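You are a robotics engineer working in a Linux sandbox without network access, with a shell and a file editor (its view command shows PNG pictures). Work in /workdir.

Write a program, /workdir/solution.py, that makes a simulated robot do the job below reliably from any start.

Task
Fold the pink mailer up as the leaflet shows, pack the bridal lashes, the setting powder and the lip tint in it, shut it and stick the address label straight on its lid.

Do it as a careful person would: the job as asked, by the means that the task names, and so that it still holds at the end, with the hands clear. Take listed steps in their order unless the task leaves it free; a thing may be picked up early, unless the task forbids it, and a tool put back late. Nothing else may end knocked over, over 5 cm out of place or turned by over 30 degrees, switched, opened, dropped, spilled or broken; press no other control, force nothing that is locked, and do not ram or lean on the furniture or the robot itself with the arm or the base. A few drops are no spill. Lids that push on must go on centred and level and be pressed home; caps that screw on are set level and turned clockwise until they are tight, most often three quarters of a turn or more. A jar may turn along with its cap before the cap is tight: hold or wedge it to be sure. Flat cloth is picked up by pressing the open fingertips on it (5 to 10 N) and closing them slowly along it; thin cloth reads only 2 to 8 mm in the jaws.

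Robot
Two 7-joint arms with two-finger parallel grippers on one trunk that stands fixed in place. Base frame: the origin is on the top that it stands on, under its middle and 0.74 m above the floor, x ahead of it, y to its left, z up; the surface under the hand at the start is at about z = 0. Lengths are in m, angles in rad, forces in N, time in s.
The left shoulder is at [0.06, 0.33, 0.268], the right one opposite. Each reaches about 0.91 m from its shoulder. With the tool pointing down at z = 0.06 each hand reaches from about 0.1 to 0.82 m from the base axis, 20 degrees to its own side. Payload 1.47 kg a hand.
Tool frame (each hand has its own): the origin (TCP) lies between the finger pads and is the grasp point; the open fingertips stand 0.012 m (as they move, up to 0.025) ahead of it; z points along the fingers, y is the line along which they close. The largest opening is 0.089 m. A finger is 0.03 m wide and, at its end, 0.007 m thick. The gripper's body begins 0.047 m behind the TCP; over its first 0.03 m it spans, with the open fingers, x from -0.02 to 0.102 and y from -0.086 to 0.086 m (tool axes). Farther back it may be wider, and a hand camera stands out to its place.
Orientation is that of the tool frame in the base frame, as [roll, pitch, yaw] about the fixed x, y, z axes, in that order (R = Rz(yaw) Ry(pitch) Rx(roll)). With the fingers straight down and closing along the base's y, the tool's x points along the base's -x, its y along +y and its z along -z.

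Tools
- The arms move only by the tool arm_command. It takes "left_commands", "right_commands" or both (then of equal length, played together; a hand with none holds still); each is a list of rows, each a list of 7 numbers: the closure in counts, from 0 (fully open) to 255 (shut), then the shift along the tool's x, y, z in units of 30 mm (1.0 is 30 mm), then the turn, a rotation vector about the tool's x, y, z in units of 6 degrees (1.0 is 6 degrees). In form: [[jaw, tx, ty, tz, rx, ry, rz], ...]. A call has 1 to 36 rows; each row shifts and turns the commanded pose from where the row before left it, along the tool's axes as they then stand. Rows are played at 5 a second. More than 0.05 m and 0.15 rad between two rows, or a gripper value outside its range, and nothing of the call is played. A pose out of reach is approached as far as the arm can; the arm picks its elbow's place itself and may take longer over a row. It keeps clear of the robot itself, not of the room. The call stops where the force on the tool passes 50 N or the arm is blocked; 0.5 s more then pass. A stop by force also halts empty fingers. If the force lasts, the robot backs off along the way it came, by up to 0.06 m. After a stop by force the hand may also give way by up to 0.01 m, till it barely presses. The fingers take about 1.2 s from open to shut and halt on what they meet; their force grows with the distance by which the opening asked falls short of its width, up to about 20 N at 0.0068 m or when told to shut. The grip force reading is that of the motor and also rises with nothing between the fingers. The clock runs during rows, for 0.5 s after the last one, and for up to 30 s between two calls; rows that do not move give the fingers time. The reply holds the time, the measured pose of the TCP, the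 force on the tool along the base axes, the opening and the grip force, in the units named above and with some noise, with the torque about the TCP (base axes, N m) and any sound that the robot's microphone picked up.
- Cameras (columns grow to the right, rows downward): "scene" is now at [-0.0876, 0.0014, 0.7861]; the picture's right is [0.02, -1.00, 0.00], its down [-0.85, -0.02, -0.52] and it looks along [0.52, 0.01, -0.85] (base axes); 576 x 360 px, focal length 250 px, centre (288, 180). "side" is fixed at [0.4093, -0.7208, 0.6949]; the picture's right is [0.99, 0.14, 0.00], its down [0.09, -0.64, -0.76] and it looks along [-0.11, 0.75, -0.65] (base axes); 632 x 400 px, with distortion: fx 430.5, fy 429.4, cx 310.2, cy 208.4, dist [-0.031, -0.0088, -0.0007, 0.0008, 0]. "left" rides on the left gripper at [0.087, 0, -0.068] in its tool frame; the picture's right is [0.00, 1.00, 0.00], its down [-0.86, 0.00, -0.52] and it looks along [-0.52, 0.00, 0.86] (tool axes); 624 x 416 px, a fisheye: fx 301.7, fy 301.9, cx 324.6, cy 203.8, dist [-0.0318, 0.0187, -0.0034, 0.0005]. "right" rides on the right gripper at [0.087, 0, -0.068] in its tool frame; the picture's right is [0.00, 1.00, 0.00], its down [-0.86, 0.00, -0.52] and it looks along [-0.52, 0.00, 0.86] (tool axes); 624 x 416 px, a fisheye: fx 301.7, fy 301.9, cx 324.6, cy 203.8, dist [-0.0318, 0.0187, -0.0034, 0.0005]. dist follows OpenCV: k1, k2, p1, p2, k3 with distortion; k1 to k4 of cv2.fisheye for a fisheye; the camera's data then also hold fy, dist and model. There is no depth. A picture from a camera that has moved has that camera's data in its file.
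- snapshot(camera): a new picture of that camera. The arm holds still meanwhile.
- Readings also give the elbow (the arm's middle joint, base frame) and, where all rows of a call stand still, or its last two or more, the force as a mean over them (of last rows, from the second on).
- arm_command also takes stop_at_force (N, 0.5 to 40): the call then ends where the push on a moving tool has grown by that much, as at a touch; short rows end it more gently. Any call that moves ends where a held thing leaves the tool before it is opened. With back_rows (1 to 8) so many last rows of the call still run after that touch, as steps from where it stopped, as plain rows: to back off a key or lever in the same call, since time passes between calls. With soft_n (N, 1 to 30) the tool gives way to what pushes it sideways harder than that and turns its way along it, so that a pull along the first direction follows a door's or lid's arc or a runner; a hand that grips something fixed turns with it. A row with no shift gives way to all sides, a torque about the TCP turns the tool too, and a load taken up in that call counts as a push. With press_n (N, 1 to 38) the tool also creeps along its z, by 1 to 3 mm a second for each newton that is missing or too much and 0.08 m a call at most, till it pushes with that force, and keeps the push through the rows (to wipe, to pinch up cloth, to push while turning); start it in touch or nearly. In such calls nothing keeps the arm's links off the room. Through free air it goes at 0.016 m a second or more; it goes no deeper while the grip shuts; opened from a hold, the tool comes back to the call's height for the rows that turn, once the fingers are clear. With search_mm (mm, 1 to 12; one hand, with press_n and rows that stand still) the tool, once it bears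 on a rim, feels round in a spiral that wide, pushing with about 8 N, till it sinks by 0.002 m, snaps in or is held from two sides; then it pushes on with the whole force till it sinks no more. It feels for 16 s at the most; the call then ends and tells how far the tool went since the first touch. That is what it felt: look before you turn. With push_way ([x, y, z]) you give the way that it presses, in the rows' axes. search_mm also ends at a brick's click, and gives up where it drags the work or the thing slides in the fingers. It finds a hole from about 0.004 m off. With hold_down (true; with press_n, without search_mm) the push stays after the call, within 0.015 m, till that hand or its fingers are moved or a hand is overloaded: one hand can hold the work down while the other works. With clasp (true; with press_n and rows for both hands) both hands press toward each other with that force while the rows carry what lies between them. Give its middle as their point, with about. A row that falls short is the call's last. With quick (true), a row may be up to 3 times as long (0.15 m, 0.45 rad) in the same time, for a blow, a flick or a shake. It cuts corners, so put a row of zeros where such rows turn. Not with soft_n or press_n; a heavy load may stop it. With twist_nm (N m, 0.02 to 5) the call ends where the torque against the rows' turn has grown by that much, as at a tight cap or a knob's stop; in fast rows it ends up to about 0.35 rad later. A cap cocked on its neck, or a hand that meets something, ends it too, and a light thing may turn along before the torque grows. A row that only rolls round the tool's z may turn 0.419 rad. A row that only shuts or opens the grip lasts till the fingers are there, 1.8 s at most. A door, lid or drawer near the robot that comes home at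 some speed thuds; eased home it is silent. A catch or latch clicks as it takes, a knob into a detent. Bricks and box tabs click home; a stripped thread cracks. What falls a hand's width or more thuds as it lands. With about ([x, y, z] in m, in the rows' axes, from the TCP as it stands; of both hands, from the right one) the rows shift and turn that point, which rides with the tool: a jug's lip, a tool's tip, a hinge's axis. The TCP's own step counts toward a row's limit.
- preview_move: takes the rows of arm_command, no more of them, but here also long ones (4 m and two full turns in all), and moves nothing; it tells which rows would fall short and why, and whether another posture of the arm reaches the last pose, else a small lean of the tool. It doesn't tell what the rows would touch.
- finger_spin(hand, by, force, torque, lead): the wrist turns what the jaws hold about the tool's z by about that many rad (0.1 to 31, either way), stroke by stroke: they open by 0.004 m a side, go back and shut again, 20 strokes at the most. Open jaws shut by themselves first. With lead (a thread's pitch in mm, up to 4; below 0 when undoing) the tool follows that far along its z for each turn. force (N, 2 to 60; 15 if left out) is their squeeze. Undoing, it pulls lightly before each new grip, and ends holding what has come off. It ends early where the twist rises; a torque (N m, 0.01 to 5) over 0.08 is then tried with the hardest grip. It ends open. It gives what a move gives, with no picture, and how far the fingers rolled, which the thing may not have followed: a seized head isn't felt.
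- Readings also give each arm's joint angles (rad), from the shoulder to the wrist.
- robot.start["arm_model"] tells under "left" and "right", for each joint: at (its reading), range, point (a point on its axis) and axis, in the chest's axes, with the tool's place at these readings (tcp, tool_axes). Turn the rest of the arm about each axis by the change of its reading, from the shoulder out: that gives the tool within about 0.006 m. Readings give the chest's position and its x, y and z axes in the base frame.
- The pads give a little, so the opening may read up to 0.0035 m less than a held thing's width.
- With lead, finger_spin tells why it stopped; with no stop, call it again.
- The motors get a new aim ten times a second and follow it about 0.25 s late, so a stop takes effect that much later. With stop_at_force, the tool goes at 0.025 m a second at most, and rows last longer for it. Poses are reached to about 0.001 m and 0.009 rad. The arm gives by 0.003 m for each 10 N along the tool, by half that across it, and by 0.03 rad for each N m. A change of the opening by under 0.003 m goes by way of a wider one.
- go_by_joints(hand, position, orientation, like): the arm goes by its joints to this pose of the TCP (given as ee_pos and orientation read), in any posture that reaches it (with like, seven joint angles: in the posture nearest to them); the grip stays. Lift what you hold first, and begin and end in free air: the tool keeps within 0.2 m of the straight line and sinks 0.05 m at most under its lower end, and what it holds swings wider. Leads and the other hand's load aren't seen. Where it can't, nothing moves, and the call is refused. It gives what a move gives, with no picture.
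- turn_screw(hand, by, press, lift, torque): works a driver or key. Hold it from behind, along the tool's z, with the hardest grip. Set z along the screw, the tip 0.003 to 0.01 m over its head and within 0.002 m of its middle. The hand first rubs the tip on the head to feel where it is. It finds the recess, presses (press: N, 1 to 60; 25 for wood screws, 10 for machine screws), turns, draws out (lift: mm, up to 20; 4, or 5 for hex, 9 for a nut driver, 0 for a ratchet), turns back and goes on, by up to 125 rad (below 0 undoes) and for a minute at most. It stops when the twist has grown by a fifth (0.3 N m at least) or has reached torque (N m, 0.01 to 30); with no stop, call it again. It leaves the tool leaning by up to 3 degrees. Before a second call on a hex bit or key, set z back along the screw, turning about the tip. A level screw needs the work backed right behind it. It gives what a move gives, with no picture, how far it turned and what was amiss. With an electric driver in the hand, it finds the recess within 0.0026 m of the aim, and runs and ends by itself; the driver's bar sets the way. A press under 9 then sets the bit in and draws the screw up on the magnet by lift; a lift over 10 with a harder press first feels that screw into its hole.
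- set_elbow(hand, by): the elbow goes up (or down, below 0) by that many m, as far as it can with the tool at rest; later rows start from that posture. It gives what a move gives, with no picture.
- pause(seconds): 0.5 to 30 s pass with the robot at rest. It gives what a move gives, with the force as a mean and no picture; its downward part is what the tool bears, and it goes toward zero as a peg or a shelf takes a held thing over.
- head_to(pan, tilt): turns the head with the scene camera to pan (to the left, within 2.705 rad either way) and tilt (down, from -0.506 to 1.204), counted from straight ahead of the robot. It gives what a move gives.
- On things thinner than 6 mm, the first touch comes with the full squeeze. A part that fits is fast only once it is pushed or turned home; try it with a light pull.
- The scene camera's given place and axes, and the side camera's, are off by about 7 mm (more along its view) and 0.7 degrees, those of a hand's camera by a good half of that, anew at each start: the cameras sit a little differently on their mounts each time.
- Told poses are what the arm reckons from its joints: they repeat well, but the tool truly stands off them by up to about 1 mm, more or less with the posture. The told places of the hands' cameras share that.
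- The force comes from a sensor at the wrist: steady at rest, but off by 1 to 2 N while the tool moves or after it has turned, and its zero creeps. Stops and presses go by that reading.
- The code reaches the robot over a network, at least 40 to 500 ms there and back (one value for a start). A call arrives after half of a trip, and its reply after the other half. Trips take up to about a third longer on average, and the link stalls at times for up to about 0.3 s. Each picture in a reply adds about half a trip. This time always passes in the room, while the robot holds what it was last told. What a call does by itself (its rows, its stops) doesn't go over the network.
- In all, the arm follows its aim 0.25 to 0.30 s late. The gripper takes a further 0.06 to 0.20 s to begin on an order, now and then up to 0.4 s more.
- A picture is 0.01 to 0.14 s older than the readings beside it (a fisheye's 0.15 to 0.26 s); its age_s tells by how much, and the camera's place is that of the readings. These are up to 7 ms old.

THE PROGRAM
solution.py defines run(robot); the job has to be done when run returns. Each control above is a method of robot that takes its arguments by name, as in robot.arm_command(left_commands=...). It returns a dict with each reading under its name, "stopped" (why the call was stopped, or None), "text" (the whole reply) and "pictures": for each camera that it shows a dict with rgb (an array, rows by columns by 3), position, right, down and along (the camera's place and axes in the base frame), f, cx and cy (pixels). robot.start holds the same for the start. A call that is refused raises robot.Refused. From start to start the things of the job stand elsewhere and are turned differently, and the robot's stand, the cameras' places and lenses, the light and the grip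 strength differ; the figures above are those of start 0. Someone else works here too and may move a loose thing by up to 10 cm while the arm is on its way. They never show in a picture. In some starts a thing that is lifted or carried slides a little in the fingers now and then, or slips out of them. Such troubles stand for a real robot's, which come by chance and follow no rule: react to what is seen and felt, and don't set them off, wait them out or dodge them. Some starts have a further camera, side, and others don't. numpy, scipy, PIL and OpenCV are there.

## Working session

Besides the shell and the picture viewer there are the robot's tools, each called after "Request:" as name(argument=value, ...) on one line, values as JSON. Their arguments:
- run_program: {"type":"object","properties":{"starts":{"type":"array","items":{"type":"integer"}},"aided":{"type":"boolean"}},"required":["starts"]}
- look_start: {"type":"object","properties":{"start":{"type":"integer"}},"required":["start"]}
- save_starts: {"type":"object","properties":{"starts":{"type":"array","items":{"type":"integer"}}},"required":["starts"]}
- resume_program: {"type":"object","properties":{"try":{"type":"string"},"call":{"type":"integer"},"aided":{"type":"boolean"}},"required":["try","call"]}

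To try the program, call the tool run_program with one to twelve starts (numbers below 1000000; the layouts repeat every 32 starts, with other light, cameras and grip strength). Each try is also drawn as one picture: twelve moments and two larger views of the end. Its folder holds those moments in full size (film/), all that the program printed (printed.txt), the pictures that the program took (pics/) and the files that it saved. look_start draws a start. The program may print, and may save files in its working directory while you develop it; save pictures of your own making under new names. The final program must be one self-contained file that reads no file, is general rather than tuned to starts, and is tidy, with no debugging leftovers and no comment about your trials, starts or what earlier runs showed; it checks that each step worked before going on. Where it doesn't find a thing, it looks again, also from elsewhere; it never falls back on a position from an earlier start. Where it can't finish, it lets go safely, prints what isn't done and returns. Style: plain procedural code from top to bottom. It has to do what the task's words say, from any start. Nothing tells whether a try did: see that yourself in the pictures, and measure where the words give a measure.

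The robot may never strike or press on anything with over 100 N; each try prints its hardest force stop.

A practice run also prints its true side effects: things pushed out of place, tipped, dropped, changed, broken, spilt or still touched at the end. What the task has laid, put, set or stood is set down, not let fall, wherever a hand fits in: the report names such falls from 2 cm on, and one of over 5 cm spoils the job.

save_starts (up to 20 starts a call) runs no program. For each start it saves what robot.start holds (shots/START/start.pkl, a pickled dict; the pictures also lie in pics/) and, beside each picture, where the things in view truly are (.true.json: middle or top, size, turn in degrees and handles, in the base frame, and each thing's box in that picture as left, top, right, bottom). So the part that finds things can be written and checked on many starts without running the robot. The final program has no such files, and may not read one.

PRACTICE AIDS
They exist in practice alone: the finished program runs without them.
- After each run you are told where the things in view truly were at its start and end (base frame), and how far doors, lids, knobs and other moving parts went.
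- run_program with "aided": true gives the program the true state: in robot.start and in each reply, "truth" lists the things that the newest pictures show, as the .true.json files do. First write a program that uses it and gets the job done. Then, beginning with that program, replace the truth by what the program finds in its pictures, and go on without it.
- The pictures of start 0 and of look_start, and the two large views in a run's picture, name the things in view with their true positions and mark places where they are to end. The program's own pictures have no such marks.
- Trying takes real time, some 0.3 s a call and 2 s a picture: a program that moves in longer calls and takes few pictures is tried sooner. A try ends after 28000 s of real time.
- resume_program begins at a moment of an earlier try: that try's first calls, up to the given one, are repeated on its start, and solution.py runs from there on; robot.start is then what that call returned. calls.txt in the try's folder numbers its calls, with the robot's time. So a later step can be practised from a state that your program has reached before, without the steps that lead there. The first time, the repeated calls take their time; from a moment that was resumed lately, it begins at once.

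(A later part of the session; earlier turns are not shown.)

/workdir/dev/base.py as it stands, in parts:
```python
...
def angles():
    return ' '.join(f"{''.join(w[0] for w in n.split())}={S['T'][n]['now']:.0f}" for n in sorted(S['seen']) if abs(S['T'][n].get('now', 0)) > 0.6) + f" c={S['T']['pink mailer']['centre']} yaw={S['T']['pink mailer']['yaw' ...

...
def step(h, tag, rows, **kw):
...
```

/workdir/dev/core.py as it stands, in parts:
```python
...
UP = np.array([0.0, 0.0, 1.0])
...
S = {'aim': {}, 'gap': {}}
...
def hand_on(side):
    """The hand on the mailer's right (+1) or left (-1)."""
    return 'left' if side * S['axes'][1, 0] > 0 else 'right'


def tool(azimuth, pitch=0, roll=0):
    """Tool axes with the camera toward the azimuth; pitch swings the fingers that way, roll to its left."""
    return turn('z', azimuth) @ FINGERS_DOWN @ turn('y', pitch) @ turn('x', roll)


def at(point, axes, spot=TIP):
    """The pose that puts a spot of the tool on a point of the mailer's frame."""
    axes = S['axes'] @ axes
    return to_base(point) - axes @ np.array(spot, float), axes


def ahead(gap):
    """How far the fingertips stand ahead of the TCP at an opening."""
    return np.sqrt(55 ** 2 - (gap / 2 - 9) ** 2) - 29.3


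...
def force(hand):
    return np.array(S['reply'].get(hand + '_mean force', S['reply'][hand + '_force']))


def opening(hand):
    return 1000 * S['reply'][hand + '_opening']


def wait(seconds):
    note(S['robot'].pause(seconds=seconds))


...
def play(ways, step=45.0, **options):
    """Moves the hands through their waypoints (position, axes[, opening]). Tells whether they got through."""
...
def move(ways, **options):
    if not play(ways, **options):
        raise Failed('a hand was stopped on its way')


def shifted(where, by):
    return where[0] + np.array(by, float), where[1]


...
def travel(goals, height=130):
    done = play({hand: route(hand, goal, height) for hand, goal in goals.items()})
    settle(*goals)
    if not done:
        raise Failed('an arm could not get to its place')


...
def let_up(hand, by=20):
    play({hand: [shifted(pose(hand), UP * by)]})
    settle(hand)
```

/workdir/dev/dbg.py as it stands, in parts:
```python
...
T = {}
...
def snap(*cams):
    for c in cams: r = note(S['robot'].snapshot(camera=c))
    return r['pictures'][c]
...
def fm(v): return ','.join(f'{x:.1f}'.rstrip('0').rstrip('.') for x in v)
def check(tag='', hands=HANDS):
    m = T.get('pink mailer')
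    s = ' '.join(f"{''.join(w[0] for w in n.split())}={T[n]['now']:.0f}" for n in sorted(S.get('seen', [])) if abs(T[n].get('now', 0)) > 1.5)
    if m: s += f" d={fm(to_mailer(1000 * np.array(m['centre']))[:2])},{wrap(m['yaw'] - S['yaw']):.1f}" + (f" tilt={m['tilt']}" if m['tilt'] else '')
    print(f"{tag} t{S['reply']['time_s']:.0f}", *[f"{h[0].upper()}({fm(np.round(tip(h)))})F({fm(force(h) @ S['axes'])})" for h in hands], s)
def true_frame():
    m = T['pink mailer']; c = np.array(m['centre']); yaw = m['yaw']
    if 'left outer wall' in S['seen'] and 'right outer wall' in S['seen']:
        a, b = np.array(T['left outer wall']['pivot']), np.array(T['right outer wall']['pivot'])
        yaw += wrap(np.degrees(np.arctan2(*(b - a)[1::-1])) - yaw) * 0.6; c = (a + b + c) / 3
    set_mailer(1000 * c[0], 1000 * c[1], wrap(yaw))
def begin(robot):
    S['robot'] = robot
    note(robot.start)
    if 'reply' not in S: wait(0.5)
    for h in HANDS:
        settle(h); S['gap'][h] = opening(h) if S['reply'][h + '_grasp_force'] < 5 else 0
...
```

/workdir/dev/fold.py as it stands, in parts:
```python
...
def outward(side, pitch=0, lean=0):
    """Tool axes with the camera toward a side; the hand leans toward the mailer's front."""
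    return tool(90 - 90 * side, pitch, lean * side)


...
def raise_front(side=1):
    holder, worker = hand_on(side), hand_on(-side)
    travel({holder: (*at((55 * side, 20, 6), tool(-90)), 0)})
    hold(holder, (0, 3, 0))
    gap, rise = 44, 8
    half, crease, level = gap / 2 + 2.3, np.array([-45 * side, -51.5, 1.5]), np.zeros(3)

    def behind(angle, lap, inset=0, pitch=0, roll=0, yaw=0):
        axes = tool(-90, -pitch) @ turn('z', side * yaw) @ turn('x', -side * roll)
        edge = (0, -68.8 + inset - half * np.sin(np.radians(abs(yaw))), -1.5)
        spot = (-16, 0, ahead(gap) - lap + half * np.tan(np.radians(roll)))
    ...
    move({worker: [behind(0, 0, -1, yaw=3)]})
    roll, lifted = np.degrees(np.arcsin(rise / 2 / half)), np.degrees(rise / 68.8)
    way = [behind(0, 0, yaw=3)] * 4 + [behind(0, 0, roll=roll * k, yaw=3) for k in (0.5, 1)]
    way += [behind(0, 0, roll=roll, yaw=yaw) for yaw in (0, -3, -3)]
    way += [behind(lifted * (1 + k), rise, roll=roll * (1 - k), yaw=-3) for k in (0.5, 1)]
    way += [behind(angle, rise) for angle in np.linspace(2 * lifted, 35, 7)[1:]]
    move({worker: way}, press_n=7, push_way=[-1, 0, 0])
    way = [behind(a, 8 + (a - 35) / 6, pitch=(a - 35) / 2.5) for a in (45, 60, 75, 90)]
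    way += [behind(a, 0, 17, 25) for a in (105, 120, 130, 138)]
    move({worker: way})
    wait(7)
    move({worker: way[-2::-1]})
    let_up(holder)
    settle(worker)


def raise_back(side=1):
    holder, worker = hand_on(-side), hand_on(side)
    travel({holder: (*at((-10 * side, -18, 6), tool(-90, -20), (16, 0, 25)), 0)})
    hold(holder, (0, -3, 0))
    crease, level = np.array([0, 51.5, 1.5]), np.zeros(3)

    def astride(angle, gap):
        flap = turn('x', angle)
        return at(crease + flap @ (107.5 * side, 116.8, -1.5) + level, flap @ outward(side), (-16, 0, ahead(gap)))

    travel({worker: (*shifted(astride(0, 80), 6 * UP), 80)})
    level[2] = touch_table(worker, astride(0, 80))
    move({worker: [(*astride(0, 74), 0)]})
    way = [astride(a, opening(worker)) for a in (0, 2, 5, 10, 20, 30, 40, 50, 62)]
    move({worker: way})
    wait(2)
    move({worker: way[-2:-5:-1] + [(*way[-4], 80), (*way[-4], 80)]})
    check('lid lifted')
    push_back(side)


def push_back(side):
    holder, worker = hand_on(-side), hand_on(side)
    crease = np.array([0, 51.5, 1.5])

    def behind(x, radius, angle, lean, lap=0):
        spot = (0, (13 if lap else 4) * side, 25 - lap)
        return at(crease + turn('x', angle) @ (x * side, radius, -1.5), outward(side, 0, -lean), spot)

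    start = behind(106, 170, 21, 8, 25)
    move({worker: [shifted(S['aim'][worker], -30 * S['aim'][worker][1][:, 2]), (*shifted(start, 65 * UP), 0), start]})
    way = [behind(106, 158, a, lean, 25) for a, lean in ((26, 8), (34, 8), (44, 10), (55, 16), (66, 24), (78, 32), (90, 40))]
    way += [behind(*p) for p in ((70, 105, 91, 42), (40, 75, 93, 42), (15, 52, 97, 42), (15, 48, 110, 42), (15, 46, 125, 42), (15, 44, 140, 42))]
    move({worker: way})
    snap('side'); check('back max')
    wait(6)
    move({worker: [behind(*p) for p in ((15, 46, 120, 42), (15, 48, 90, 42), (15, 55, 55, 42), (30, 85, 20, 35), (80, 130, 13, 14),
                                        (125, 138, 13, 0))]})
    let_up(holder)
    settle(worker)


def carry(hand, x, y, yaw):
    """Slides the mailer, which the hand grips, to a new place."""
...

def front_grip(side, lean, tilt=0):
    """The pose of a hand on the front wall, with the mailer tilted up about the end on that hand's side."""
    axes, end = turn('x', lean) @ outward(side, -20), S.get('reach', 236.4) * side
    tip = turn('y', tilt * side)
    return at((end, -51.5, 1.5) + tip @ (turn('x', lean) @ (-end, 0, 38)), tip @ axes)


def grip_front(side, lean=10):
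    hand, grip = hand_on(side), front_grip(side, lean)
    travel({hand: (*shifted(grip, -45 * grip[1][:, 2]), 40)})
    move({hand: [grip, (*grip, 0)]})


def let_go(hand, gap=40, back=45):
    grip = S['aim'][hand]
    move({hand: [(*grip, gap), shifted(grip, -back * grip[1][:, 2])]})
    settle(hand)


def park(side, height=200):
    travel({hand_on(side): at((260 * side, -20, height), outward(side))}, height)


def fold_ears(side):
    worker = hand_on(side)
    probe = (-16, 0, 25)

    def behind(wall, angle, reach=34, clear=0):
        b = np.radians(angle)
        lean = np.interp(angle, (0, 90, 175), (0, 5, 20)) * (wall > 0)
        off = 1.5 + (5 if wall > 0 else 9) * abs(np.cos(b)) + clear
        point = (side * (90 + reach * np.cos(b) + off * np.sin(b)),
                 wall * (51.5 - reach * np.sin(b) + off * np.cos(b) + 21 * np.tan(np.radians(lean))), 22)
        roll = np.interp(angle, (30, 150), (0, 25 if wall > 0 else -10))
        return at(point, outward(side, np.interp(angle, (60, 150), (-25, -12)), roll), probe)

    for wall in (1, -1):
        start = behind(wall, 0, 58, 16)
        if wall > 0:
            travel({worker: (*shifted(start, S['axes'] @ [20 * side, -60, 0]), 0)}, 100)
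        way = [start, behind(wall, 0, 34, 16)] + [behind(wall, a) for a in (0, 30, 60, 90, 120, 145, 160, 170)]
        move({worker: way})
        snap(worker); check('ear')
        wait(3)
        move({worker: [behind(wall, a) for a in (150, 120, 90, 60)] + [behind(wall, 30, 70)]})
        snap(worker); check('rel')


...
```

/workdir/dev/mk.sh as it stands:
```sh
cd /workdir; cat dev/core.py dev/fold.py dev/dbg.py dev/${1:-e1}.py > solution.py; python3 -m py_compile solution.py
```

```bash
cd /workdir
cat > dev/e2.py <<'EOF'

def trial(robot):
    begin(robot); snap('scene'); true_frame()
    side = -1; worker = hand_on(side); S['gap']['left'] = 0
    probe = (-16, 0, 25)
    def behind(wall, angle, reach=39, clear=0):
        b = np.radians(angle)
        lean = np.interp(angle, (0, 90, 175), (0, 5, 20)) * (wall > 0)
        off = 1.5 + (5 if wall > 0 else 9) * abs(np.cos(b)) + clear
        z = np.interp(angle, (60, 150), (20, 14))
        point = (side * (90 + reach * np.cos(b) + off * np.sin(b)),
                 wall * (51.5 - reach * np.sin(b) + off * np.cos(b) + z * np.tan(np.radians(lean))), z)
        roll = np.interp(angle, (30, 150), (0, 25 if wall > 0 else -10))
        return at(point, outward(side, np.interp(angle, (60, 150), (-25, -12)), roll), probe)
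    start = behind(1, 0, 58, 16)
    def show(tag):
        snap('side'); print(tag, fm(force(worker) @ S['axes']), [round(T[n]['now']) for n in ('back wall', 'lid', 'left lid wing', 'left back ear') if n in S['seen']], end=' | ')
    travel({worker: (*shifted(start, S['axes'] @ [20 * side, -60, 0]), 0)}, 100); show('t')
    move({worker: [start, behind(1, 0, 34, 16)]}); show('s')
    for a in (0, 30, 60, 90, 120, 145, 160, 170, 150, 120, 90, 60):
        move({worker: [behind(1, a)]}); show(a)
    move({worker: [behind(1, 30, 70)]})
    def edge(y, z, lean):
        return at((106 * side, y, z), outward(side, 0, -lean), (0, 13 * side, 0))
    way = [edge(180, 110, 8), edge(150, 122, 8), edge(120, 140, 12), edge(90, 152, 20), edge(70, 156, 25), edge(50, 158, 30)]
    travel({worker: way[0]}, 240)
    for w in way[1:] + way[-2::-1]:
        move({worker: [w]}); show('p')
EOF
sh dev/mk.sh e2; awk '$2>88 && $2<102' runs/032_start0/calls.txt
```

```text
32 88.1 s arm_command
33 89.1 s arm_command
34 89.2 s snapshot
35 89.5 s snapshot
36 92.7 s arm_command
37 96.9 s arm_command
38 99.2 s arm_command
39 100.5 s arm_command
```

Request:
resume_program(try="runs/032_start0", call=39, aided=true)

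```text
start 0: the program ran to its end; ended at 136 s after 51 calls; force stops 0; side effects: gift front is still touched; picture: runs/036_start0/film.png
truly, at the start (base frame, m): pink mailer middle [0.304, 0.05, 0.002], turned 94.0 degrees; bridal lashes middle [0.377, -0.289, 0.013], turned 89.0 degrees; pink mailer inside top [0.3, 0.05, 0.003], turned 94.0 degrees; setting powder middle [0.221, -0.285, 0.013], turned 89.0 degrees; lip tint middle [0.299, -0.287, 0.014], turned 89.0 degrees; address label middle [0.313, 0.386, 0.076], turned 79.0 degrees; pink mailer right front ear middle [0.381, 0.168, 0.002], turned to -0.0 degrees (shut 90.0, open 0.0); pink mailer front wall middle [0.39, 0.056, 0.002], turned to 0.0 degrees (shut 90.0, open 0.0); pink mailer right outer wall middle [0.296, 0.178, 0.002], turned to -0.0 degrees (shut 90.0, open 0.0); order tray middle [0.297, -0.287, 0.006], turned 89.0 degrees; pink mailer right wall top middle [0.294, 0.215, 0.002], turned to -0.0 degrees (shut 90.0, open 0.0); pink mailer left inner wall middle [0.317, -0.152, 0.002], turned to -0.0 degrees (shut 90.0, open 0.0); pink mailer right inner wall middle [0.291, 0.252, 0.002], turned to -0.0 degrees (shut 90.0, open 0.0); pink mailer left front ear middle [0.396, -0.057, 0.002], turned to -0.0 degrees (shut 90.0, open 0.0); pink mailer left wall top middle [0.315, -0.116, 0.002], turned to -0.0 degrees (shut 90.0, open 0.0); pink mailer right back ear middle [0.213, 0.157, 0.002], turned to 0.0 degrees (shut 90.0, open 0.0)
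truly, at the end (base frame, m): pink mailer middle [0.356, 0.059, 0.002], turned 89.0 degrees; bridal lashes middle [0.377, -0.289, 0.013], turned 89.0 degrees; pink mailer inside top [0.352, 0.059, 0.003], turned 89.0 degrees; setting powder middle [0.221, -0.285, 0.013], turned 89.0 degrees; lip tint middle [0.299, -0.287, 0.014], turned 89.0 degrees; address label middle [0.313, 0.386, 0.076], turned 79.0 degrees; pink mailer front wall middle [0.408, 0.058, 0.036], turned to 89.7 degrees (shut 90.0, open 0.0); pink mailer right front ear middle [0.41, 0.171, 0.035], turned to -1.2 degrees (shut 90.0, open 0.0); pink mailer left lid wing middle [0.25, -0.047, 0.105], turned to 1.4 degrees (shut 90.0, open 0.0); pink mailer right outer wall middle [0.358, 0.187, 0.002], turned to 0.1 degrees (shut 90.0, open 0.0); pink mailer tuck flap middle [0.198, 0.061, 0.166], turned to -0.0 degrees (shut 90.0, open 0.0); pink mailer back wall middle [0.294, 0.06, 0.035], turned to 72.4 degrees (shut 90.0, open 0.0); pink mailer right back ear middle [0.296, 0.172, 0.033], turned to -0.1 degrees (shut 90.0, open 0.0); pink mailer right wall top middle [0.358, 0.225, 0.002], turned to -0.0 degrees (shut 90.0, open 0.0); pink mailer lid middle [0.251, 0.06, 0.105], turned to -22.9 degrees (shut 90.0, open 0.0); pink mailer right inner wall middle [0.359, 0.262, 0.002], turned to -0.0 degrees (shut 90.0, open 0.0)
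truly, parts that move: pink mailer right front ear turns from 90 (shut) to 0 (open) degrees: -0 at the start, -1.3 to -0 on the way, -1.2 at the end; pink mailer front wall turns from 90 (shut) to 0 (open) degrees: 0 at the start, 0 to 97.9 on the way, 89.7 at the end; pink mailer right outer wall turns from 90 (shut) to 0 (open) degrees: -0 at the start, -0 to 0.2 on the way, 0.1 at the end; pink mailer right wall top turns from 90 (shut) to 0 (open) degrees: -0 at the start, -0 to -0 on the way, -0 at the end; pink mailer left inner wall turns from 90 (shut) to 0 (open) degrees: -0 at the start, -0 to -0 on the way, -0 at the end; pink mailer right inner wall turns from 90 (shut) to 0 (open) degrees: -0 at the start, -0 to -0 on the way, -0 at the end; pink mailer left front ear turns from 90 (shut) to 0 (open) degrees: -0 at the start, -3.4 to -0 on the way, -1.4 at the end; pink mailer left wall top turns from 90 (shut) to 0 (open) degrees: -0 at the start, -0 to -0 on the way, -0 at the end
t 0.6,0.8,0.7 [70, 0] | s 0.3,1.3,-0.1 [70, 1, 0] | 0 -0.1,2.3,0.5 [70, 1, 11] | 30 -0.2,2.8,0.9 [79, 1, 28] | 60 0.1,2.1,0.8 [79, 1, 59] | 90 -0.5,1,0.6 [78, 1, 88] | 120 -1.2,0.7,1.6 [76, 1, 116] | 145 -1,1.5,3 [68, 1, 143] | 160 -0.5,-0.4,1.3 [66, 1, 154] | 170 -0.4,-0.9,1.1 [62, -25, 1, 166] | 150 0.9,1.6,2.2 [62, 1, 148] | 120 0.2,1,0.9 [62, 1, 116] | 90 0.3,0.8,0.7 [62, 1, 87] | 60 0.1,1.4,0.5 [62, 1, 87] | p -0.5,0.5,0 [64, -25, 1, 87] | p -0.8,0.7,0.2 [78, -25, 1, 87] | p -0.4,0.8,-0.2 [88, -23, 1, 87] | p -0.6,1.5,-0.2 [93, -19, 2, 87] | p -0.7,1.4,0 [93, -16, 3, 87] | p -0.4,1,-0.6 [93, -19, 2, 87] | p -0.1,0.9,0 [87, -20, 2, 87] | p -0.3,0.4,0.1 [76, -22, 2, 87] | p -0.4,0.1,0.2 [72, -23, 1, 87] | p -0.9,0.1,0.6 [72, -23, 1] |
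```

```bash
cd /workdir
python3 - <<'EOF'
s=open('dev/fold.py').read()
a=s.index("def fold_ears")
s=s[:a]+'''def fold_ears(side, slack):
    worker = hand_on(side)

    def behind(wall, angle, reach=37, clear=0):
        b = np.radians(angle)
        give = np.interp(angle, (0, 90, 170), (0, 1.5, 5)) * slack * (wall > 0)
        off = 1.5 + (5 if wall > 0 else 8) * abs(np.cos(b)) + clear
        point = (side * (90 + reach * np.cos(b) + off * np.sin(b)), wall * (51.5 - reach * np.sin(b) + off * np.cos(b) + give),
                 np.interp(angle, (60, 150), (22, 17)))
        lean = np.interp(angle, (30, 150), (0, 25 if wall > 0 else -10))
        return at(point, outward(side, np.interp(angle, (60, 150), (-25, -15)), lean), (-16, 0, 25))

    travel({worker: (*shifted(behind(1, 0, 58, 16), S['axes'] @ [20 * side, -60, 0]), 0)}, 100)
    for wall in (1, -1):
        way = [behind(wall, 0, 58, 16), behind(wall, 0, 37, 16)] + [behind(wall, a) for a in (0, 30, 60, 90, 120, 145, 160, 170)]
        move({worker: way})
        snap(worker); check('ear')
        wait(3)
        move({worker: [behind(wall, a) for a in (150, 120, 90, 60)] + [behind(wall, 30, 70)]})


def right_back_wall(side, upto):
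    worker = hand_on(side)
    way = [at((106 * side, y, z), outward(side, 0, -lean), (0, 13 * side, 0))
           for y, z, lean in ((180, 110, 8), (150, 122, 8), (120, 140, 12), (90, 152, 20), (upto, 156, 25))]
    travel({worker: (*way[0], 0)}, 230)
    move({worker: way})
    snap('side'); check('pushed')
    move({worker: way[-2:0:-1]})


def roll_side(side, far):
    holder, worker = hand_on(-side), hand_on(side)
    tilt = np.degrees(np.arcsin(65 / (far + 93.3)))

    def under(share, angle, clear=0):
        t, a = np.radians((tilt * share, angle))
        edge = (side * ((far + 93.3) * np.cos(t) - far + 143 * np.cos(a) + clear), -5, (far + 93.3) * np.sin(t) + 143 * np.sin(a))
        return at(edge, tool(-90, 0, -20 * side), (0, 13 * side, -10))

    def over(x, z, gap, lean):
        return (*at((side * x, -5, z), tool(-90, 0, -lean * side), (0, gap / 2 * side, ahead(gap))), gap)

    travel({worker: (*shifted(under(1, tilt - 4, 25), 70 * UP), 0)}, 230)
    move({holder: [front_grip(-side, 10 * (far > 100)), front_grip(-side, 10 * (far > 100), tilt, far)]})
    move({worker: [under(1, tilt - 4, 25), under(1, tilt - 4, 5)]})
    steps = ((1, tilt + 4, 10), (1, 30, 10), (0.67, 37, 10), (0.33, 45, 10), (0, 55, 10), (0, 65, 5), (0, 76, 0), (0, 88, 0))
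    move({worker: [under(*step[:2]) for step in steps],
          holder: [front_grip(-side, lean * (far > 100), tilt * share, far) for share, _, lean in steps]})
    snap(worker); check('up')
    move({worker: [over(90, 108, 15, 20), over(78, 104, 30, 20), over(66, 96, 40, 20), over(59, 84, 40, 20), over(58, 70, 40, 20),
                   over(57, 55, 40, 15), over(56, 42, 40, 8), over(62, 33, 33, 0), over(70, 30, 25, 0), over(78, 30, 17, 0),
                   over(85, 30, 10, 0), over(90, 30, 0, 0), over(90, 30, 0, 0)]})
    print(opening(worker))
    let_go(worker, 30, 60)
    snap(worker); check('rel')


def press_tab(side):
    worker = hand_on(side)
    travel({worker: (*at((88 * side, -5, 77), tool(-90)), 0)}, 230)
    move({worker: [S['aim'][worker]] * 8}, press_n=14)
    let_up(worker)
    snap(worker); check('pressed')


def make_side(side, first):
    park(side)
    grip_front(-side, 10 * first)
    move({hand_on(-side): [front_grip(-side, 0)]})
    fold_ears(side, first)
    if first:
        right_back_wall(side, 70)
    roll_side(side, 236.4 if first else 94.8)
    if first:
        right_back_wall(side, 50)
    press_tab(side)
    let_go(hand_on(-side))
'''
s=s.replace("def front_grip(side, lean, tilt=0):","def front_grip(side, lean, tilt=0, far=0):").replace("S.get('reach', 236.4) * side","far * side")
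open('dev/fold.py','w').write(s)
EOF
cat > dev/e2.py <<'EOF'

def trial(robot):
    begin(robot); snap('scene'); true_frame()
    make_side(-1, 1); snap('side', 'scene'); check('side1'); true_frame()
    make_side(1, 0); park(1); park(-1); snap('side', 'scene'); check('side2')
EOF
sh dev/mk.sh e2
```

```text
(no output)
```

Request:
resume_program(try="runs/032_start0", call=33, aided=true)

```text
start 0: the program ran to its end; ended at 225 s after 67 calls; force stops 0; side effects: none; picture: runs/037_start0/film.png
truly, at the start (base frame, m): pink mailer middle [0.304, 0.05, 0.002], turned 94.0 degrees; bridal lashes middle [0.377, -0.289, 0.013], turned 89.0 degrees; pink mailer inside top [0.3, 0.05, 0.003], turned 94.0 degrees; setting powder middle [0.221, -0.285, 0.013], turned 89.0 degrees; lip tint middle [0.299, -0.287, 0.014], turned 89.0 degrees; address label middle [0.313, 0.386, 0.076], turned 79.0 degrees; pink mailer right front ear middle [0.381, 0.168, 0.002], turned to -0.0 degrees (shut 90.0, open 0.0); pink mailer front wall middle [0.39, 0.056, 0.002], turned to 0.0 degrees (shut 90.0, open 0.0); pink mailer right outer wall middle [0.296, 0.178, 0.002], turned to -0.0 degrees (shut 90.0, open 0.0); order tray middle [0.297, -0.287, 0.006], turned 89.0 degrees; pink mailer right wall top middle [0.294, 0.215, 0.002], turned to -0.0 degrees (shut 90.0, open 0.0); pink mailer left inner wall middle [0.317, -0.152, 0.002], turned to -0.0 degrees (shut 90.0, open 0.0); pink mailer right inner wall middle [0.291, 0.252, 0.002], turned to -0.0 degrees (shut 90.0, open 0.0); pink mailer left front ear middle [0.396, -0.057, 0.002], turned to -0.0 degrees (shut 90.0, open 0.0); pink mailer left wall top middle [0.315, -0.116, 0.002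], turned to -0.0 degrees (shut 90.0, open 0.0); pink mailer right back ear middle [0.213, 0.157, 0.002], turned to 0.0 degrees (shut 90.0, open 0.0)
truly, at the end (base frame, m): pink mailer middle [0.353, 0.06, 0.002], turned 89.0 degrees; bridal lashes middle [0.377, -0.289, 0.013], turned 89.0 degrees; pink mailer inside top [0.349, 0.06, 0.003], turned 89.0 degrees; setting powder middle [0.221, -0.285, 0.013], turned 89.0 degrees; lip tint middle [0.299, -0.287, 0.014], turned 89.0 degrees; address label middle [0.265, 0.369, 0.076], turned 66.0 degrees; pink mailer left inner wall middle [0.351, -0.058, 0.078], turned to 58.4 degrees (shut 90.0, open 0.0); pink mailer left wall top middle [0.351, -0.083, 0.053], turned to 37.9 degrees (shut 90.0, open 0.0); pink mailer right wall top middle [0.355, 0.15, 0.071], turned to 80.7 degrees (shut 90.0, open 0.0); pink mailer left outer wall middle [0.351, -0.058, 0.026], turned to 44.2 degrees (shut 90.0, open 0.0); pink mailer left lid wing middle [0.23, -0.045, 0.095], turned to 1.2 degrees (shut 90.0, open 0.0); pink mailer right lid wing middle [0.233, 0.17, 0.095], turned to 0.0 degrees (shut 90.0, open 0.0); order tray middle [0.297, -0.287, 0.006], turned 89.0 degrees; pink mailer right outer wall middle [0.355, 0.153, 0.036], turned to 89.6 degrees (shut 90.0, open 0.0); pink mailer left front ear middle [0.381, -0.031, 0.035], turned to 89.2 degrees (shut 90.0, open 0.0); pink mailer right front ear middle [0.384, 0.149, 0.035], turned to 89.5 degrees (shut 90.0, open 0.0)
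truly, parts that move: pink mailer right front ear turns from 90 (shut) to 0 (open) degrees: -0 at the start, -1.3 to 164.8 on the way, 89.5 at the end; pink mailer front wall turns from 90 (shut) to 0 (open) degrees: 0 at the start, 0 to 92.7 on the way, 89.2 at the end; pink mailer right outer wall turns from 90 (shut) to 0 (open) degrees: -0 at the start, -0 to 90.4 on the way, 89.6 at the end; pink mailer right wall top turns from 90 (shut) to 0 (open) degrees: -0 at the start, -0 to 81.8 on the way, 80.7 at the end; pink mailer left inner wall turns from 90 (shut) to 0 (open) degrees: -0 at the start, -0 to 110.8 on the way, 58.4 at the end; pink mailer right inner wall turns from 90 (shut) to 0 (open) degrees: -0 at the start, -0 to 109.7 on the way, 98.7 at the end; pink mailer left front ear turns from 90 (shut) to 0 (open) degrees: -0 at the start, -1.5 to 159.2 on the way, 89.2 at the end; pink mailer left wall top turns from 90 (shut) to 0 (open) degrees: -0 at the start, -0 to 69.2 on the way, 37.9 at the end
ear t105 L(0,-51,39)F(2.1,1.4,-1.4) R(-70,43,13)F(0.1,-0.8,1.4) bw=62 fw=90 lbe=162 l=-24 d=0.7,0.7,-1.0
ear t115 L(2,-53,39)F(4.8,-2.7,-1.7) R(-71,-35,13)F(-3.3,4.3,1.8) bw=62 fw=90 lbe=97 lfe=159 d=1.7,-1.3,1.0
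pushed t126 L(-0,-51,39)F(1.7,-0.4,-1.7) R(-106,71,128)F(-1,1.3,0) bw=93 fw=92 lbe=81 lfe=92 llw=2 l=-19 d=-0.3,-0.3,-0.0 tilt=2
up t138 L(0,-51,40)F(1.9,0.1,-1.4) R(-99,-5,105)F(-1.6,0.1,0.4) bw=68 fw=90 lbe=88 lfe=92 liw=5 low=88 lwt=6 d=0.7,0.7,-0.0
9.2
rel t144 L(1,-51,39)F(1.3,0.6,-0.4) R(-91,-5,90)F(-1.3,-0.8,0.9) bw=67 fw=90 lbe=85 lfe=89 liw=64 low=56 lwt=41 d=0.7,0.7,-0.0
pushed t151 L(1,-51,40)F(2.3,-1.7,-0.7) R(-106,52,128)F(-1.1,2.3,-0.3) bw=93 fw=93 lfe=89 liw=59 low=48 lwt=38 l=-4 d=0.7,-0.3,-0.0 tilt=3
pressed t161 L(0,-51,39)F(1.3,0.2,-1.6) R(-88,-4,90)F(-1.2,-0.5,0.4) bw=72 fw=90 lfe=89 liw=65 low=44 lwt=42 l=-17 d=0.7,0.7,-0.0
side1 t163 L(16,-50,82)F(1.4,0.5,-1.7) R(-88,-4,91)F(-1.1,-0.5,0.8) bw=72 fw=80 lbe=93 lfe=89 liw=65 low=44 lwt=42 l=-17 d=0.7,0.7,-0.0
ear t178 L(70,38,13)F(2.1,-0.9,-0.7) R(1,-51,40)F(-0.8,1.5,0.7) bw=66 fw=89 lfe=89 liw=59 low=44 rbe=152 d=-0.1,3,0.0 tilt=1
ear t187 L(71,-35,13)F(4.5,3.5,-1.7) R(-2,-53,40)F(-3.1,-1.9,0.7) bw=66 fw=89 lbe=93 lfe=89 liw=58 low=44 rbe=98 rfe=164 d=-1,-0,-1.0 tilt=1
up t203 L(99,-6,105)F(3.2,1.3,-3.4) R(0,-52,40)F(-1.1,0.9,1.4) bw=60 fw=89 lfe=89 liw=58 low=44 rbe=88 rfe=95 riw=5 row=88 rwt=6 d=-1,2,0.0
9.6
rel t209 L(90,-5,89)F(2.2,2,-3) R(0,-51,40)F(-0.3,0.5,0.8) bw=60 fw=89 lfe=89 liw=58 low=44 rbe=89 rfe=90 riw=109 row=90 rwt=70 d=-0,2,0.0
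   ! heard: click
pressed t215 L(92,-2,88)F(2.3,2.2,-3.3) R(0,-51,40)F(0.3,1,0.6) bw=60 fw=89 lfe=89 liw=58 low=44 rbe=89 rfe=90 riw=99 row=90 rwt=81 d=-0,2,0.0
side2 t225 L(259,-20,200)F(1.9,1.7,-2.3) R(-258,-20,201)F(0,-0.1,0.8) lfe=89 liw=58 low=44 lwt=38 rfe=90 row=90 rwt=81 d=-0,2,0.0
```

```bash
cd /workdir
python3 - <<'EOF'
s=open('dev/fold.py').read()
s=s.replace('''    snap('side'); check('pushed')
    move({worker: way[-2:0:-1]})
''','''    snap('side', 'scene'); check('pushed')
    return way[-2:0:-1]
''')
s=s.replace("return (*at((side * x, -5, z), tool(-90, 0, -lean * side)","return (*at((side * x, -12, z), tool(-90, 0, -lean * side)")
s=s.replace('''over(90, 30, 0, 0), over(90, 30, 0, 0)]})
    print(opening(worker))
''','''over(87, 30, 6, 0), over(87, 30, 6, 0)]})
    print(opening(worker)); snap(worker); check('pinch')
    if far > 100:
        let_go(holder)
        back = right_back_wall(-side, 55)
    move({worker: [over(90, 30, 0, 0)] + [over(90, z, 0, 0) for z in (28, 26, 24, 22, 20, 20)]})
    print(opening(worker)); snap(worker); check('drawn')
    if far > 100:
        move({holder: back})
''')
a=s.index("    if first:\n        right_back_wall(side, 70)")
s=s[:a]+'''    roll_side(side, 236.4 if first else 94.8)
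    press_tab(side)
    if not first:
        let_go(hand_on(-side))
'''
open('dev/fold.py','w').write(s)
EOF
cat > dev/e2.py <<'EOF'

def trial(robot):
    begin(robot); snap('scene'); true_frame(); S['gap']['left'] = 0
    roll_side(-1, 236.4); press_tab(-1); snap('side', 'scene'); check('side1')
EOF
sh dev/mk.sh e2; awk '$2>117 && $2<126' runs/037_start0/calls.txt
```

```text
46 118.9 s pause
47 120.6 s arm_command
48 124.2 s arm_command
49 125.9 s arm_command
```

Request:
resume_program(try="runs/037_start0", call=47, aided=true)

```text
start 0: the program ran to its end; ended at 155 s after 20 calls; force stops 1, the hardest at 50 N; side effects: gift front is still touched; picture: runs/038_start0/film.png
truly, at the start (base frame, m): pink mailer middle [0.304, 0.05, 0.002], turned 94.0 degrees; bridal lashes middle [0.377, -0.289, 0.013], turned 89.0 degrees; pink mailer inside top [0.3, 0.05, 0.003], turned 94.0 degrees; setting powder middle [0.221, -0.285, 0.013], turned 89.0 degrees; lip tint middle [0.299, -0.287, 0.014], turned 89.0 degrees; address label middle [0.313, 0.386, 0.076], turned 79.0 degrees; pink mailer right front ear middle [0.381, 0.168, 0.002], turned to -0.0 degrees (shut 90.0, open 0.0); pink mailer front wall middle [0.39, 0.056, 0.002], turned to 0.0 degrees (shut 90.0, open 0.0); pink mailer right outer wall middle [0.296, 0.178, 0.002], turned to -0.0 degrees (shut 90.0, open 0.0); order tray middle [0.297, -0.287, 0.006], turned 89.0 degrees; pink mailer right wall top middle [0.294, 0.215, 0.002], turned to -0.0 degrees (shut 90.0, open 0.0); pink mailer left inner wall middle [0.317, -0.152, 0.002], turned to -0.0 degrees (shut 90.0, open 0.0); pink mailer right inner wall middle [0.291, 0.252, 0.002], turned to -0.0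 degrees (shut 90.0, open 0.0); pink mailer left front ear middle [0.396, -0.057, 0.002], turned to -0.0 degrees (shut 90.0, open 0.0); pink mailer left wall top middle [0.315, -0.116, 0.002], turned to -0.0 degrees (shut 90.0, open 0.0); pink mailer right back ear middle [0.213, 0.157, 0.002], turned to 0.0 degrees (shut 90.0, open 0.0)
truly, at the end (base frame, m): pink mailer middle [0.366, 0.051, 0.052], turned 93.0 degrees; bridal lashes middle [0.377, -0.289, 0.013], turned 89.0 degrees; pink mailer inside top [0.364, 0.051, 0.048], turned 93.0 degrees; setting powder middle [0.221, -0.285, 0.013], turned 89.0 degrees; lip tint middle [0.299, -0.287, 0.014], turned 89.0 degrees; address label middle [0.313, 0.386, 0.076], turned 79.0 degrees; pink mailer left front ear middle [0.347, -0.041, 0.087], turned to 89.1 degrees (shut 90.0, open 0.0); pink mailer front wall middle [0.346, 0.049, 0.11], turned to 90.2 degrees (shut 90.0, open 0.0); pink mailer left outer wall middle [0.347, -0.066, 0.058], turned to 50.8 degrees (shut 90.0, open 0.0); pink mailer left inner wall middle [0.3, -0.061, 0.07], turned to 68.9 degrees (shut 90.0, open 0.0); pink mailer left wall top middle [0.319, -0.09, 0.066], turned to 34.7 degrees (shut 90.0, open 0.0); pink mailer left back ear middle [0.326, -0.043, 0.024], turned to 88.1 degrees (shut 90.0, open 0.0); pink mailer right lid wing middle [0.229, 0.15, 0.002], turned to 1.1 degrees (shut 90.0, open 0.0); pink mailer right front ear middle [0.34, 0.162, 0.11], turned to -0.8 degrees (shut 90.0, open 0.0); pink mailer back wall middle [0.319, 0.048, 0.002], turned to 75.6 degrees (shut 90.0, open 0.0); pink mailer right back ear middle [0.314, 0.16, 0.002], turned to 0.1 degrees (shut 90.0, open 0.0)
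truly, parts that move: pink mailer right front ear turns from 90 (shut) to 0 (open) degrees: -0 at the start, -1.3 to -0 on the way, -0.8 at the end; pink mailer front wall turns from 90 (shut) to 0 (open) degrees: 0 at the start, 0 to 90.3 on the way, 90.2 at the end; pink mailer right outer wall turns from 90 (shut) to 0 (open) degrees: -0 at the start, -0 to 2.6 on the way, 0.4 at the end; pink mailer right wall top turns from 90 (shut) to 0 (open) degrees: -0 at the start, -0 to -0 on the way, -0 at the end; pink mailer left inner wall turns from 90 (shut) to 0 (open) degrees: -0 at the start, -0 to 116.7 on the way, 68.9 at the end; pink mailer right inner wall turns from 90 (shut) to 0 (open) degrees: -0 at the start, -0 to -0 on the way, -0 at the end; pink mailer left front ear turns from 90 (shut) to 0 (open) degrees: -0 at the start, -1.5 to 159.2 on the way, 89.1 at the end; pink mailer left wall top turns from 90 (shut) to 0 (open) degrees: -0 at the start, -0 to 64.6 on the way, 34.7 at the end
up t132 L(-0,-51,40)F(2.3,0.1,-1.2) R(-99,-4,105)F(-1.5,-0.2,0.3) bw=58 fw=90 lbe=88 lfe=92 liw=5 low=88 lwt=6 d=0.3,0.7,-0.0
9.2
pinch t136 L(-1,-51,40)F(-1,0.5,-0.9) R(-90,-11,29)F(1.7,-1.1,0.8) bw=58 fw=90 lbe=90 lfe=90 liw=115 low=90 lwt=65 d=-0.7,-0.3,-0.0
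pushed t145 L(108,56,128)F(3.2,4.2,-3.1) R(-91,-12,30)F(-2.4,-2.5,2.8) bw=70 fw=90 lbe=90 lfe=90 liw=116 low=90 lwt=64 l=29 rlw=6 d=-0.6,-4.3,-3.0 tilt=2
9.9
drawn t148 L(107,57,128)F(2.7,4.3,-3.9) R(-89,-13,28)F(-5.6,2.3,19.9) bw=71 fw=89 lbe=90 lfe=90 liw=116 low=90 lwt=63 l=30 rlw=6 d=0.4,-6.3,-3.0 tilt=1
rel t152 L(106,159,96)F(2,1.7,-2.6) R(-90,-12,79)F(-1.4,-1.1,0.6) bw=70 fw=81 lbe=89 lfe=89 liw=100 low=88 lwt=49 l=5 d=-15.5,-12.6,-2.0 tilt=17
   ! stopped in row 7 (right hand): the force on the tool passed its limit at 50 N (the readings are from after the stop); the commanded pose is now the measured one
FAILED an arm could not get to its place ['trial:448', 'press_tab:384', 'travel:179']
at fail t155 L(106,159,96)F(2,1.6,-2.5) R(-88,-6,113)F(-1.5,-0.8,1.8) bw=76 fw=90 lbe=88 lfe=89 liw=69 low=51 lwt=35 d=-8.5,-10.5,4.0 tilt=76
```

```bash
cd /workdir
python3 - <<'EOF'
s=open('dev/fold.py').read()
s=s.replace("for a in (105, 120, 130, 138)]\n    move({worker: way})\n    wait(7)","for a in (105, 120, 132, 142, 148, 153)]\n    move({worker: way})\n    snap('side', 'scene'); check('front max')\n    wait(7)")
s=s.replace("at((55 * side, 20, 6), tool(-90))","at((55 * side, 22, 6), tool(-90))")
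s=s.replace("(-10 * side, -18, 6)","(-10 * side, -30, 6)")
s=s.replace("(15, 44, 140, 42))]","(15, 44, 140, 42), (15, 44, 150, 40), (15, 44, 158, 38))]")
s=s.replace("    wait(6)\n    move({worker: [behind(*p) for p in ((15, 46, 120, 42),","    wait(8)\n    move({worker: [behind(*p) for p in ((15, 44, 140, 42), (15, 46, 120, 42),")
s=s.replace("(30, 85, 20, 35), (80, 130, 13, 14),\n                                        (125, 138, 13, 0))]})","(30, 95, 16, 38), (80, 150, 10, 18),\n                                        (135, 150, 10, 0))]})")
a=s.index("over(78, 30, 17, 0),"); b=s.index("    let_go(worker, 30, 60)")
s=s[:a]+'''over(78, 32, 17, 0), over(81.5, 32, 12, 0)]})
    snap(worker); check('near'); print(opening(worker))
    for k in range(1, 7):
        move({worker: [over(81.5 + k, 32 - 1.3 * k, 12, 0)]})
        snap(worker); print([round(T[('left ' if side < 0 else 'right ') + n]['now'], 1) for n in ('outer wall', 'wall top', 'inner wall')], end='')
    move({worker: [over(90, 24, 0, 0)] * 3 + [over(90, z, 0, 0) for z in (22, 20, 18, 16, 16)]})
    print(opening(worker)); snap(worker); check('drawn')
    move({worker: [over(81.5, 20, 12, 0)] * 3})
    snap(worker); check('eased')
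'''+s[b:]
s=s.replace("    roll_side(side, 236.4 if first else 94.8)\n","    if first:\n        move({hand_on(side): right_back_wall(side, 60)})\n    roll_side(side, 236.4 if first else 94.8)\n    if first:\n        move({hand_on(side): right_back_wall(side, 60)})\n")
s=s.replace("    if not first:\n        let_go(hand_on(-side))","    let_go(hand_on(-side))")
s=s.replace("grip_front(-side, 10 * first)\n    move({hand_on(-side): [front_grip(-side, 0)]})","grip_front(-side)").replace("def grip_front(side, lean=10)","def grip_front(side, lean=0)")
open('dev/fold.py','w').write(s)
EOF
cat > dev/e1.py <<'EOF'

def trial(robot):
    begin(robot); true_frame()
    raise_front(); snap('scene'); check('front'); true_frame()
    park(-1)
    grip_front(1); carry(hand_on(1), 365, 60, 90); let_go(hand_on(1)); snap('scene'); true_frame()
    raise_back(-1); snap('side', 'scene'); check('back'); true_frame()
    make_side(-1, 1); snap('side', 'scene'); check('side1'); true_frame()
EOF
sh dev/mk.sh e1
```

```text
(no output)
```

Request:
run_program(starts=[0], aided=true)

```text
start 0: the program ran to its end; ended at 68 s after 28 calls; force stops 0; side effects: gift is still touched; gift front is still touched; picture: runs/039_start0/film.png
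truly, at the start (base frame, m): pink mailer middle [0.304, 0.05, 0.002], turned 94.0 degrees; bridal lashes middle [0.377, -0.289, 0.013], turned 89.0 degrees; pink mailer inside top [0.3, 0.05, 0.003], turned 94.0 degrees; setting powder middle [0.221, -0.285, 0.013], turned 89.0 degrees; lip tint middle [0.299, -0.287, 0.014], turned 89.0 degrees; address label middle [0.313, 0.386, 0.076], turned 79.0 degrees; pink mailer right front ear middle [0.381, 0.168, 0.002], turned to -0.0 degrees (shut 90.0, open 0.0); pink mailer front wall middle [0.39, 0.056, 0.002], turned to 0.0 degrees (shut 90.0, open 0.0); pink mailer right outer wall middle [0.296, 0.178, 0.002], turned to -0.0 degrees (shut 90.0, open 0.0); order tray middle [0.297, -0.287, 0.006], turned 89.0 degrees; pink mailer right wall top middle [0.294, 0.215, 0.002], turned to -0.0 degrees (shut 90.0, open 0.0); pink mailer left inner wall middle [0.317, -0.152, 0.002], turned to -0.0 degrees (shut 90.0, open 0.0); pink mailer right inner wall middle [0.291, 0.252, 0.002], turned to -0.0 degrees (shut 90.0, open 0.0); pink mailer left front ear middle [0.396, -0.057, 0.002], turned to -0.0 degrees (shut 90.0, open 0.0); pink mailer left wall top middle [0.315, -0.116, 0.002], turned to -0.0 degrees (shut 90.0, open 0.0); pink mailer right back ear middle [0.213, 0.157, 0.002], turned to 0.0 degrees (shut 90.0, open 0.0)
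truly, at the end (base frame, m): pink mailer middle [0.366, 0.061, 0.002], turned 90.0 degrees; bridal lashes middle [0.377, -0.289, 0.013], turned 89.0 degrees; pink mailer inside top [0.362, 0.061, 0.003], turned 90.0 degrees; setting powder middle [0.221, -0.285, 0.013], turned 89.0 degrees; lip tint middle [0.299, -0.287, 0.014], turned 89.0 degrees; address label middle [0.313, 0.386, 0.076], turned 79.0 degrees; pink mailer front wall middle [0.424, 0.061, 0.035], turned to 80.1 degrees (shut 90.0, open 0.0); pink mailer left back ear middle [0.282, -0.051, 0.006], turned to 0.0 degrees (shut 90.0, open 0.0); pink mailer right front ear middle [0.428, 0.173, 0.033], turned to -10.5 degrees (shut 90.0, open 0.0); pink mailer left lid wing middle [0.197, -0.046, 0.016], turned to -0.7 degrees (shut 90.0, open 0.0); pink mailer back wall middle [0.28, 0.061, 0.006], turned to 8.1 degrees (shut 90.0, open 0.0); pink mailer left front ear middle [0.427, -0.051, 0.033], turned to -10.5 degrees (shut 90.0, open 0.0); pink mailer right outer wall middle [0.367, 0.189, 0.002], turned to 0.9 degrees (shut 90.0, open 0.0); pink mailer left outer wall middle [0.366, -0.067, 0.002], turned to 0.7 degrees (shut 90.0, open 0.0); pink mailer left wall top middle [0.366, -0.105, 0.002], turned to -0.0 degrees (shut 90.0, open 0.0); pink mailer right back ear middle [0.283, 0.174, 0.006], turned to 0.1 degrees (shut 90.0, open 0.0)
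truly, parts that move: pink mailer right front ear turns from 90 (shut) to 0 (open) degrees: -0 at the start, -24.6 to -0 on the way, -10.5 at the end; pink mailer front wall turns from 90 (shut) to 0 (open) degrees: 0 at the start, 0 to 145.5 on the way, 80.1 at the end; pink mailer right outer wall turns from 90 (shut) to 0 (open) degrees: -0 at the start, -0 to 0.9 on the way, 0.9 at the end; pink mailer right wall top turns from 90 (shut) to 0 (open) degrees: -0 at the start, -0 to -0 on the way, -0 at the end; pink mailer left inner wall turns from 90 (shut) to 0 (open) degrees: -0 at the start, -0 to -0 on the way, -0 at the end; pink mailer right inner wall turns from 90 (shut) to 0 (open) degrees: -0 at the start, -0 to -0 on the way, -0 at the end; pink mailer left front ear turns from 90 (shut) to 0 (open) degrees: -0 at the start, -24.6 to -0 on the way, -10.5 at the end; pink mailer left wall top turns from 90 (shut) to 0 (open) degrees: -0 at the start, -0 to -0 on the way, -0 at the end
front max t25 L(53,21,2)F(9.5,8.6,33.3) R(-44,-25,27)F(0.2,-5.1,12.1) fw=144 lfe=-18 rfe=-18 d=-2.1,-0.9,-1.0
front t36 L(61,27,19)F(2.9,1.8,-3.1) R(-44,-117,39)F(-0,-0.3,-0.1) fw=86 lfe=-10 rfe=-10 d=-2.1,-0.9,-1.0
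   ! stopped in row 14 (right hand): the held thing left the tool; the commanded pose is now the measured one
FAILED a hand was stopped on its way ['trial:453', 'raise_back:255', 'move:133']
at fail t68 L(9,-24,7)F(4.9,0.9,30.8) R(-124,127,92)F(-0.5,-1.2,1.3) bw=8 fw=80 lfe=-10 rfe=-10 d=-0.3,0.3,0.2
```

```bash
cd /workdir && python3 - <<'EOF'
s=open('dev/fold.py').read()
a=s.index("    move({worker: [(*astride(0, 74), 0)]})"); b=s.index("    check('lid lifted')")
s=s[:a]+'''    for angles, rest in (((0, 2, 5, 10, 16, 22, 29), 9), ((0, 8, 16, 24, 32, 40, 48, 56, 62), 24)):
        move({worker: [astride(0, 80), (*astride(0, 74), 0)]})
        gap = opening(worker)
        print(gap, play({worker: [astride(a, gap, 2) for a in angles]}))
        snap('side'); check('lifted')
        wait(1.5)
        play({worker: [astride(a, gap) for a in angles[::-1] if a > rest] + [astride(rest, gap)]})
        move({worker: [(*astride(rest, gap), 80)] * 2})
        snap('side'); check('rest')
'''+s[b:]
s=s.replace("def astride(angle, gap):","def astride(angle, gap, inset=0):").replace("(107.5 * side, 116.8, -1.5)","((110 - inset) * side, 116.5, -1.5)")
s=s.replace("    check('lid lifted')\n","")
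s=s.replace("behind(106, 170, 21, 8, 25)","behind(106, 170, 26, 8, 25)").replace("((26, 8), (34, 8), (44, 10)","((30, 8), (37, 8), (45, 10)")
s=s.replace("-30 * S['aim'][worker][1][:, 2]), (*shifted(start, 65 * UP), 0)","-55 * S['aim'][worker][1][:, 2]), (*shifted(start, 85 * UP), 0)")
s=s.replace("(105, 120, 132, 142, 148, 153)","(105, 120, 132, 142)")
open('dev/fold.py','w').write(s)
EOF
cat > dev/e2.py <<'EOF'

def trial(robot):
    begin(robot); snap('scene'); true_frame()
    raise_back(-1); snap('side', 'scene'); check('back'); true_frame()
    make_side(-1, 1); snap('side', 'scene'); check('side1'); true_frame()
EOF
sh dev/mk.sh e2; sed -n 15,22p runs/039_start0/calls.txt
```

```text
15 41.1 s arm_command
16 45.0 s arm_command
17 47.6 s arm_command
18 49.9 s arm_command
19 51.7 s arm_command
20 51.9 s snapshot
21 56.1 s arm_command
22 57.2 s arm_command
```

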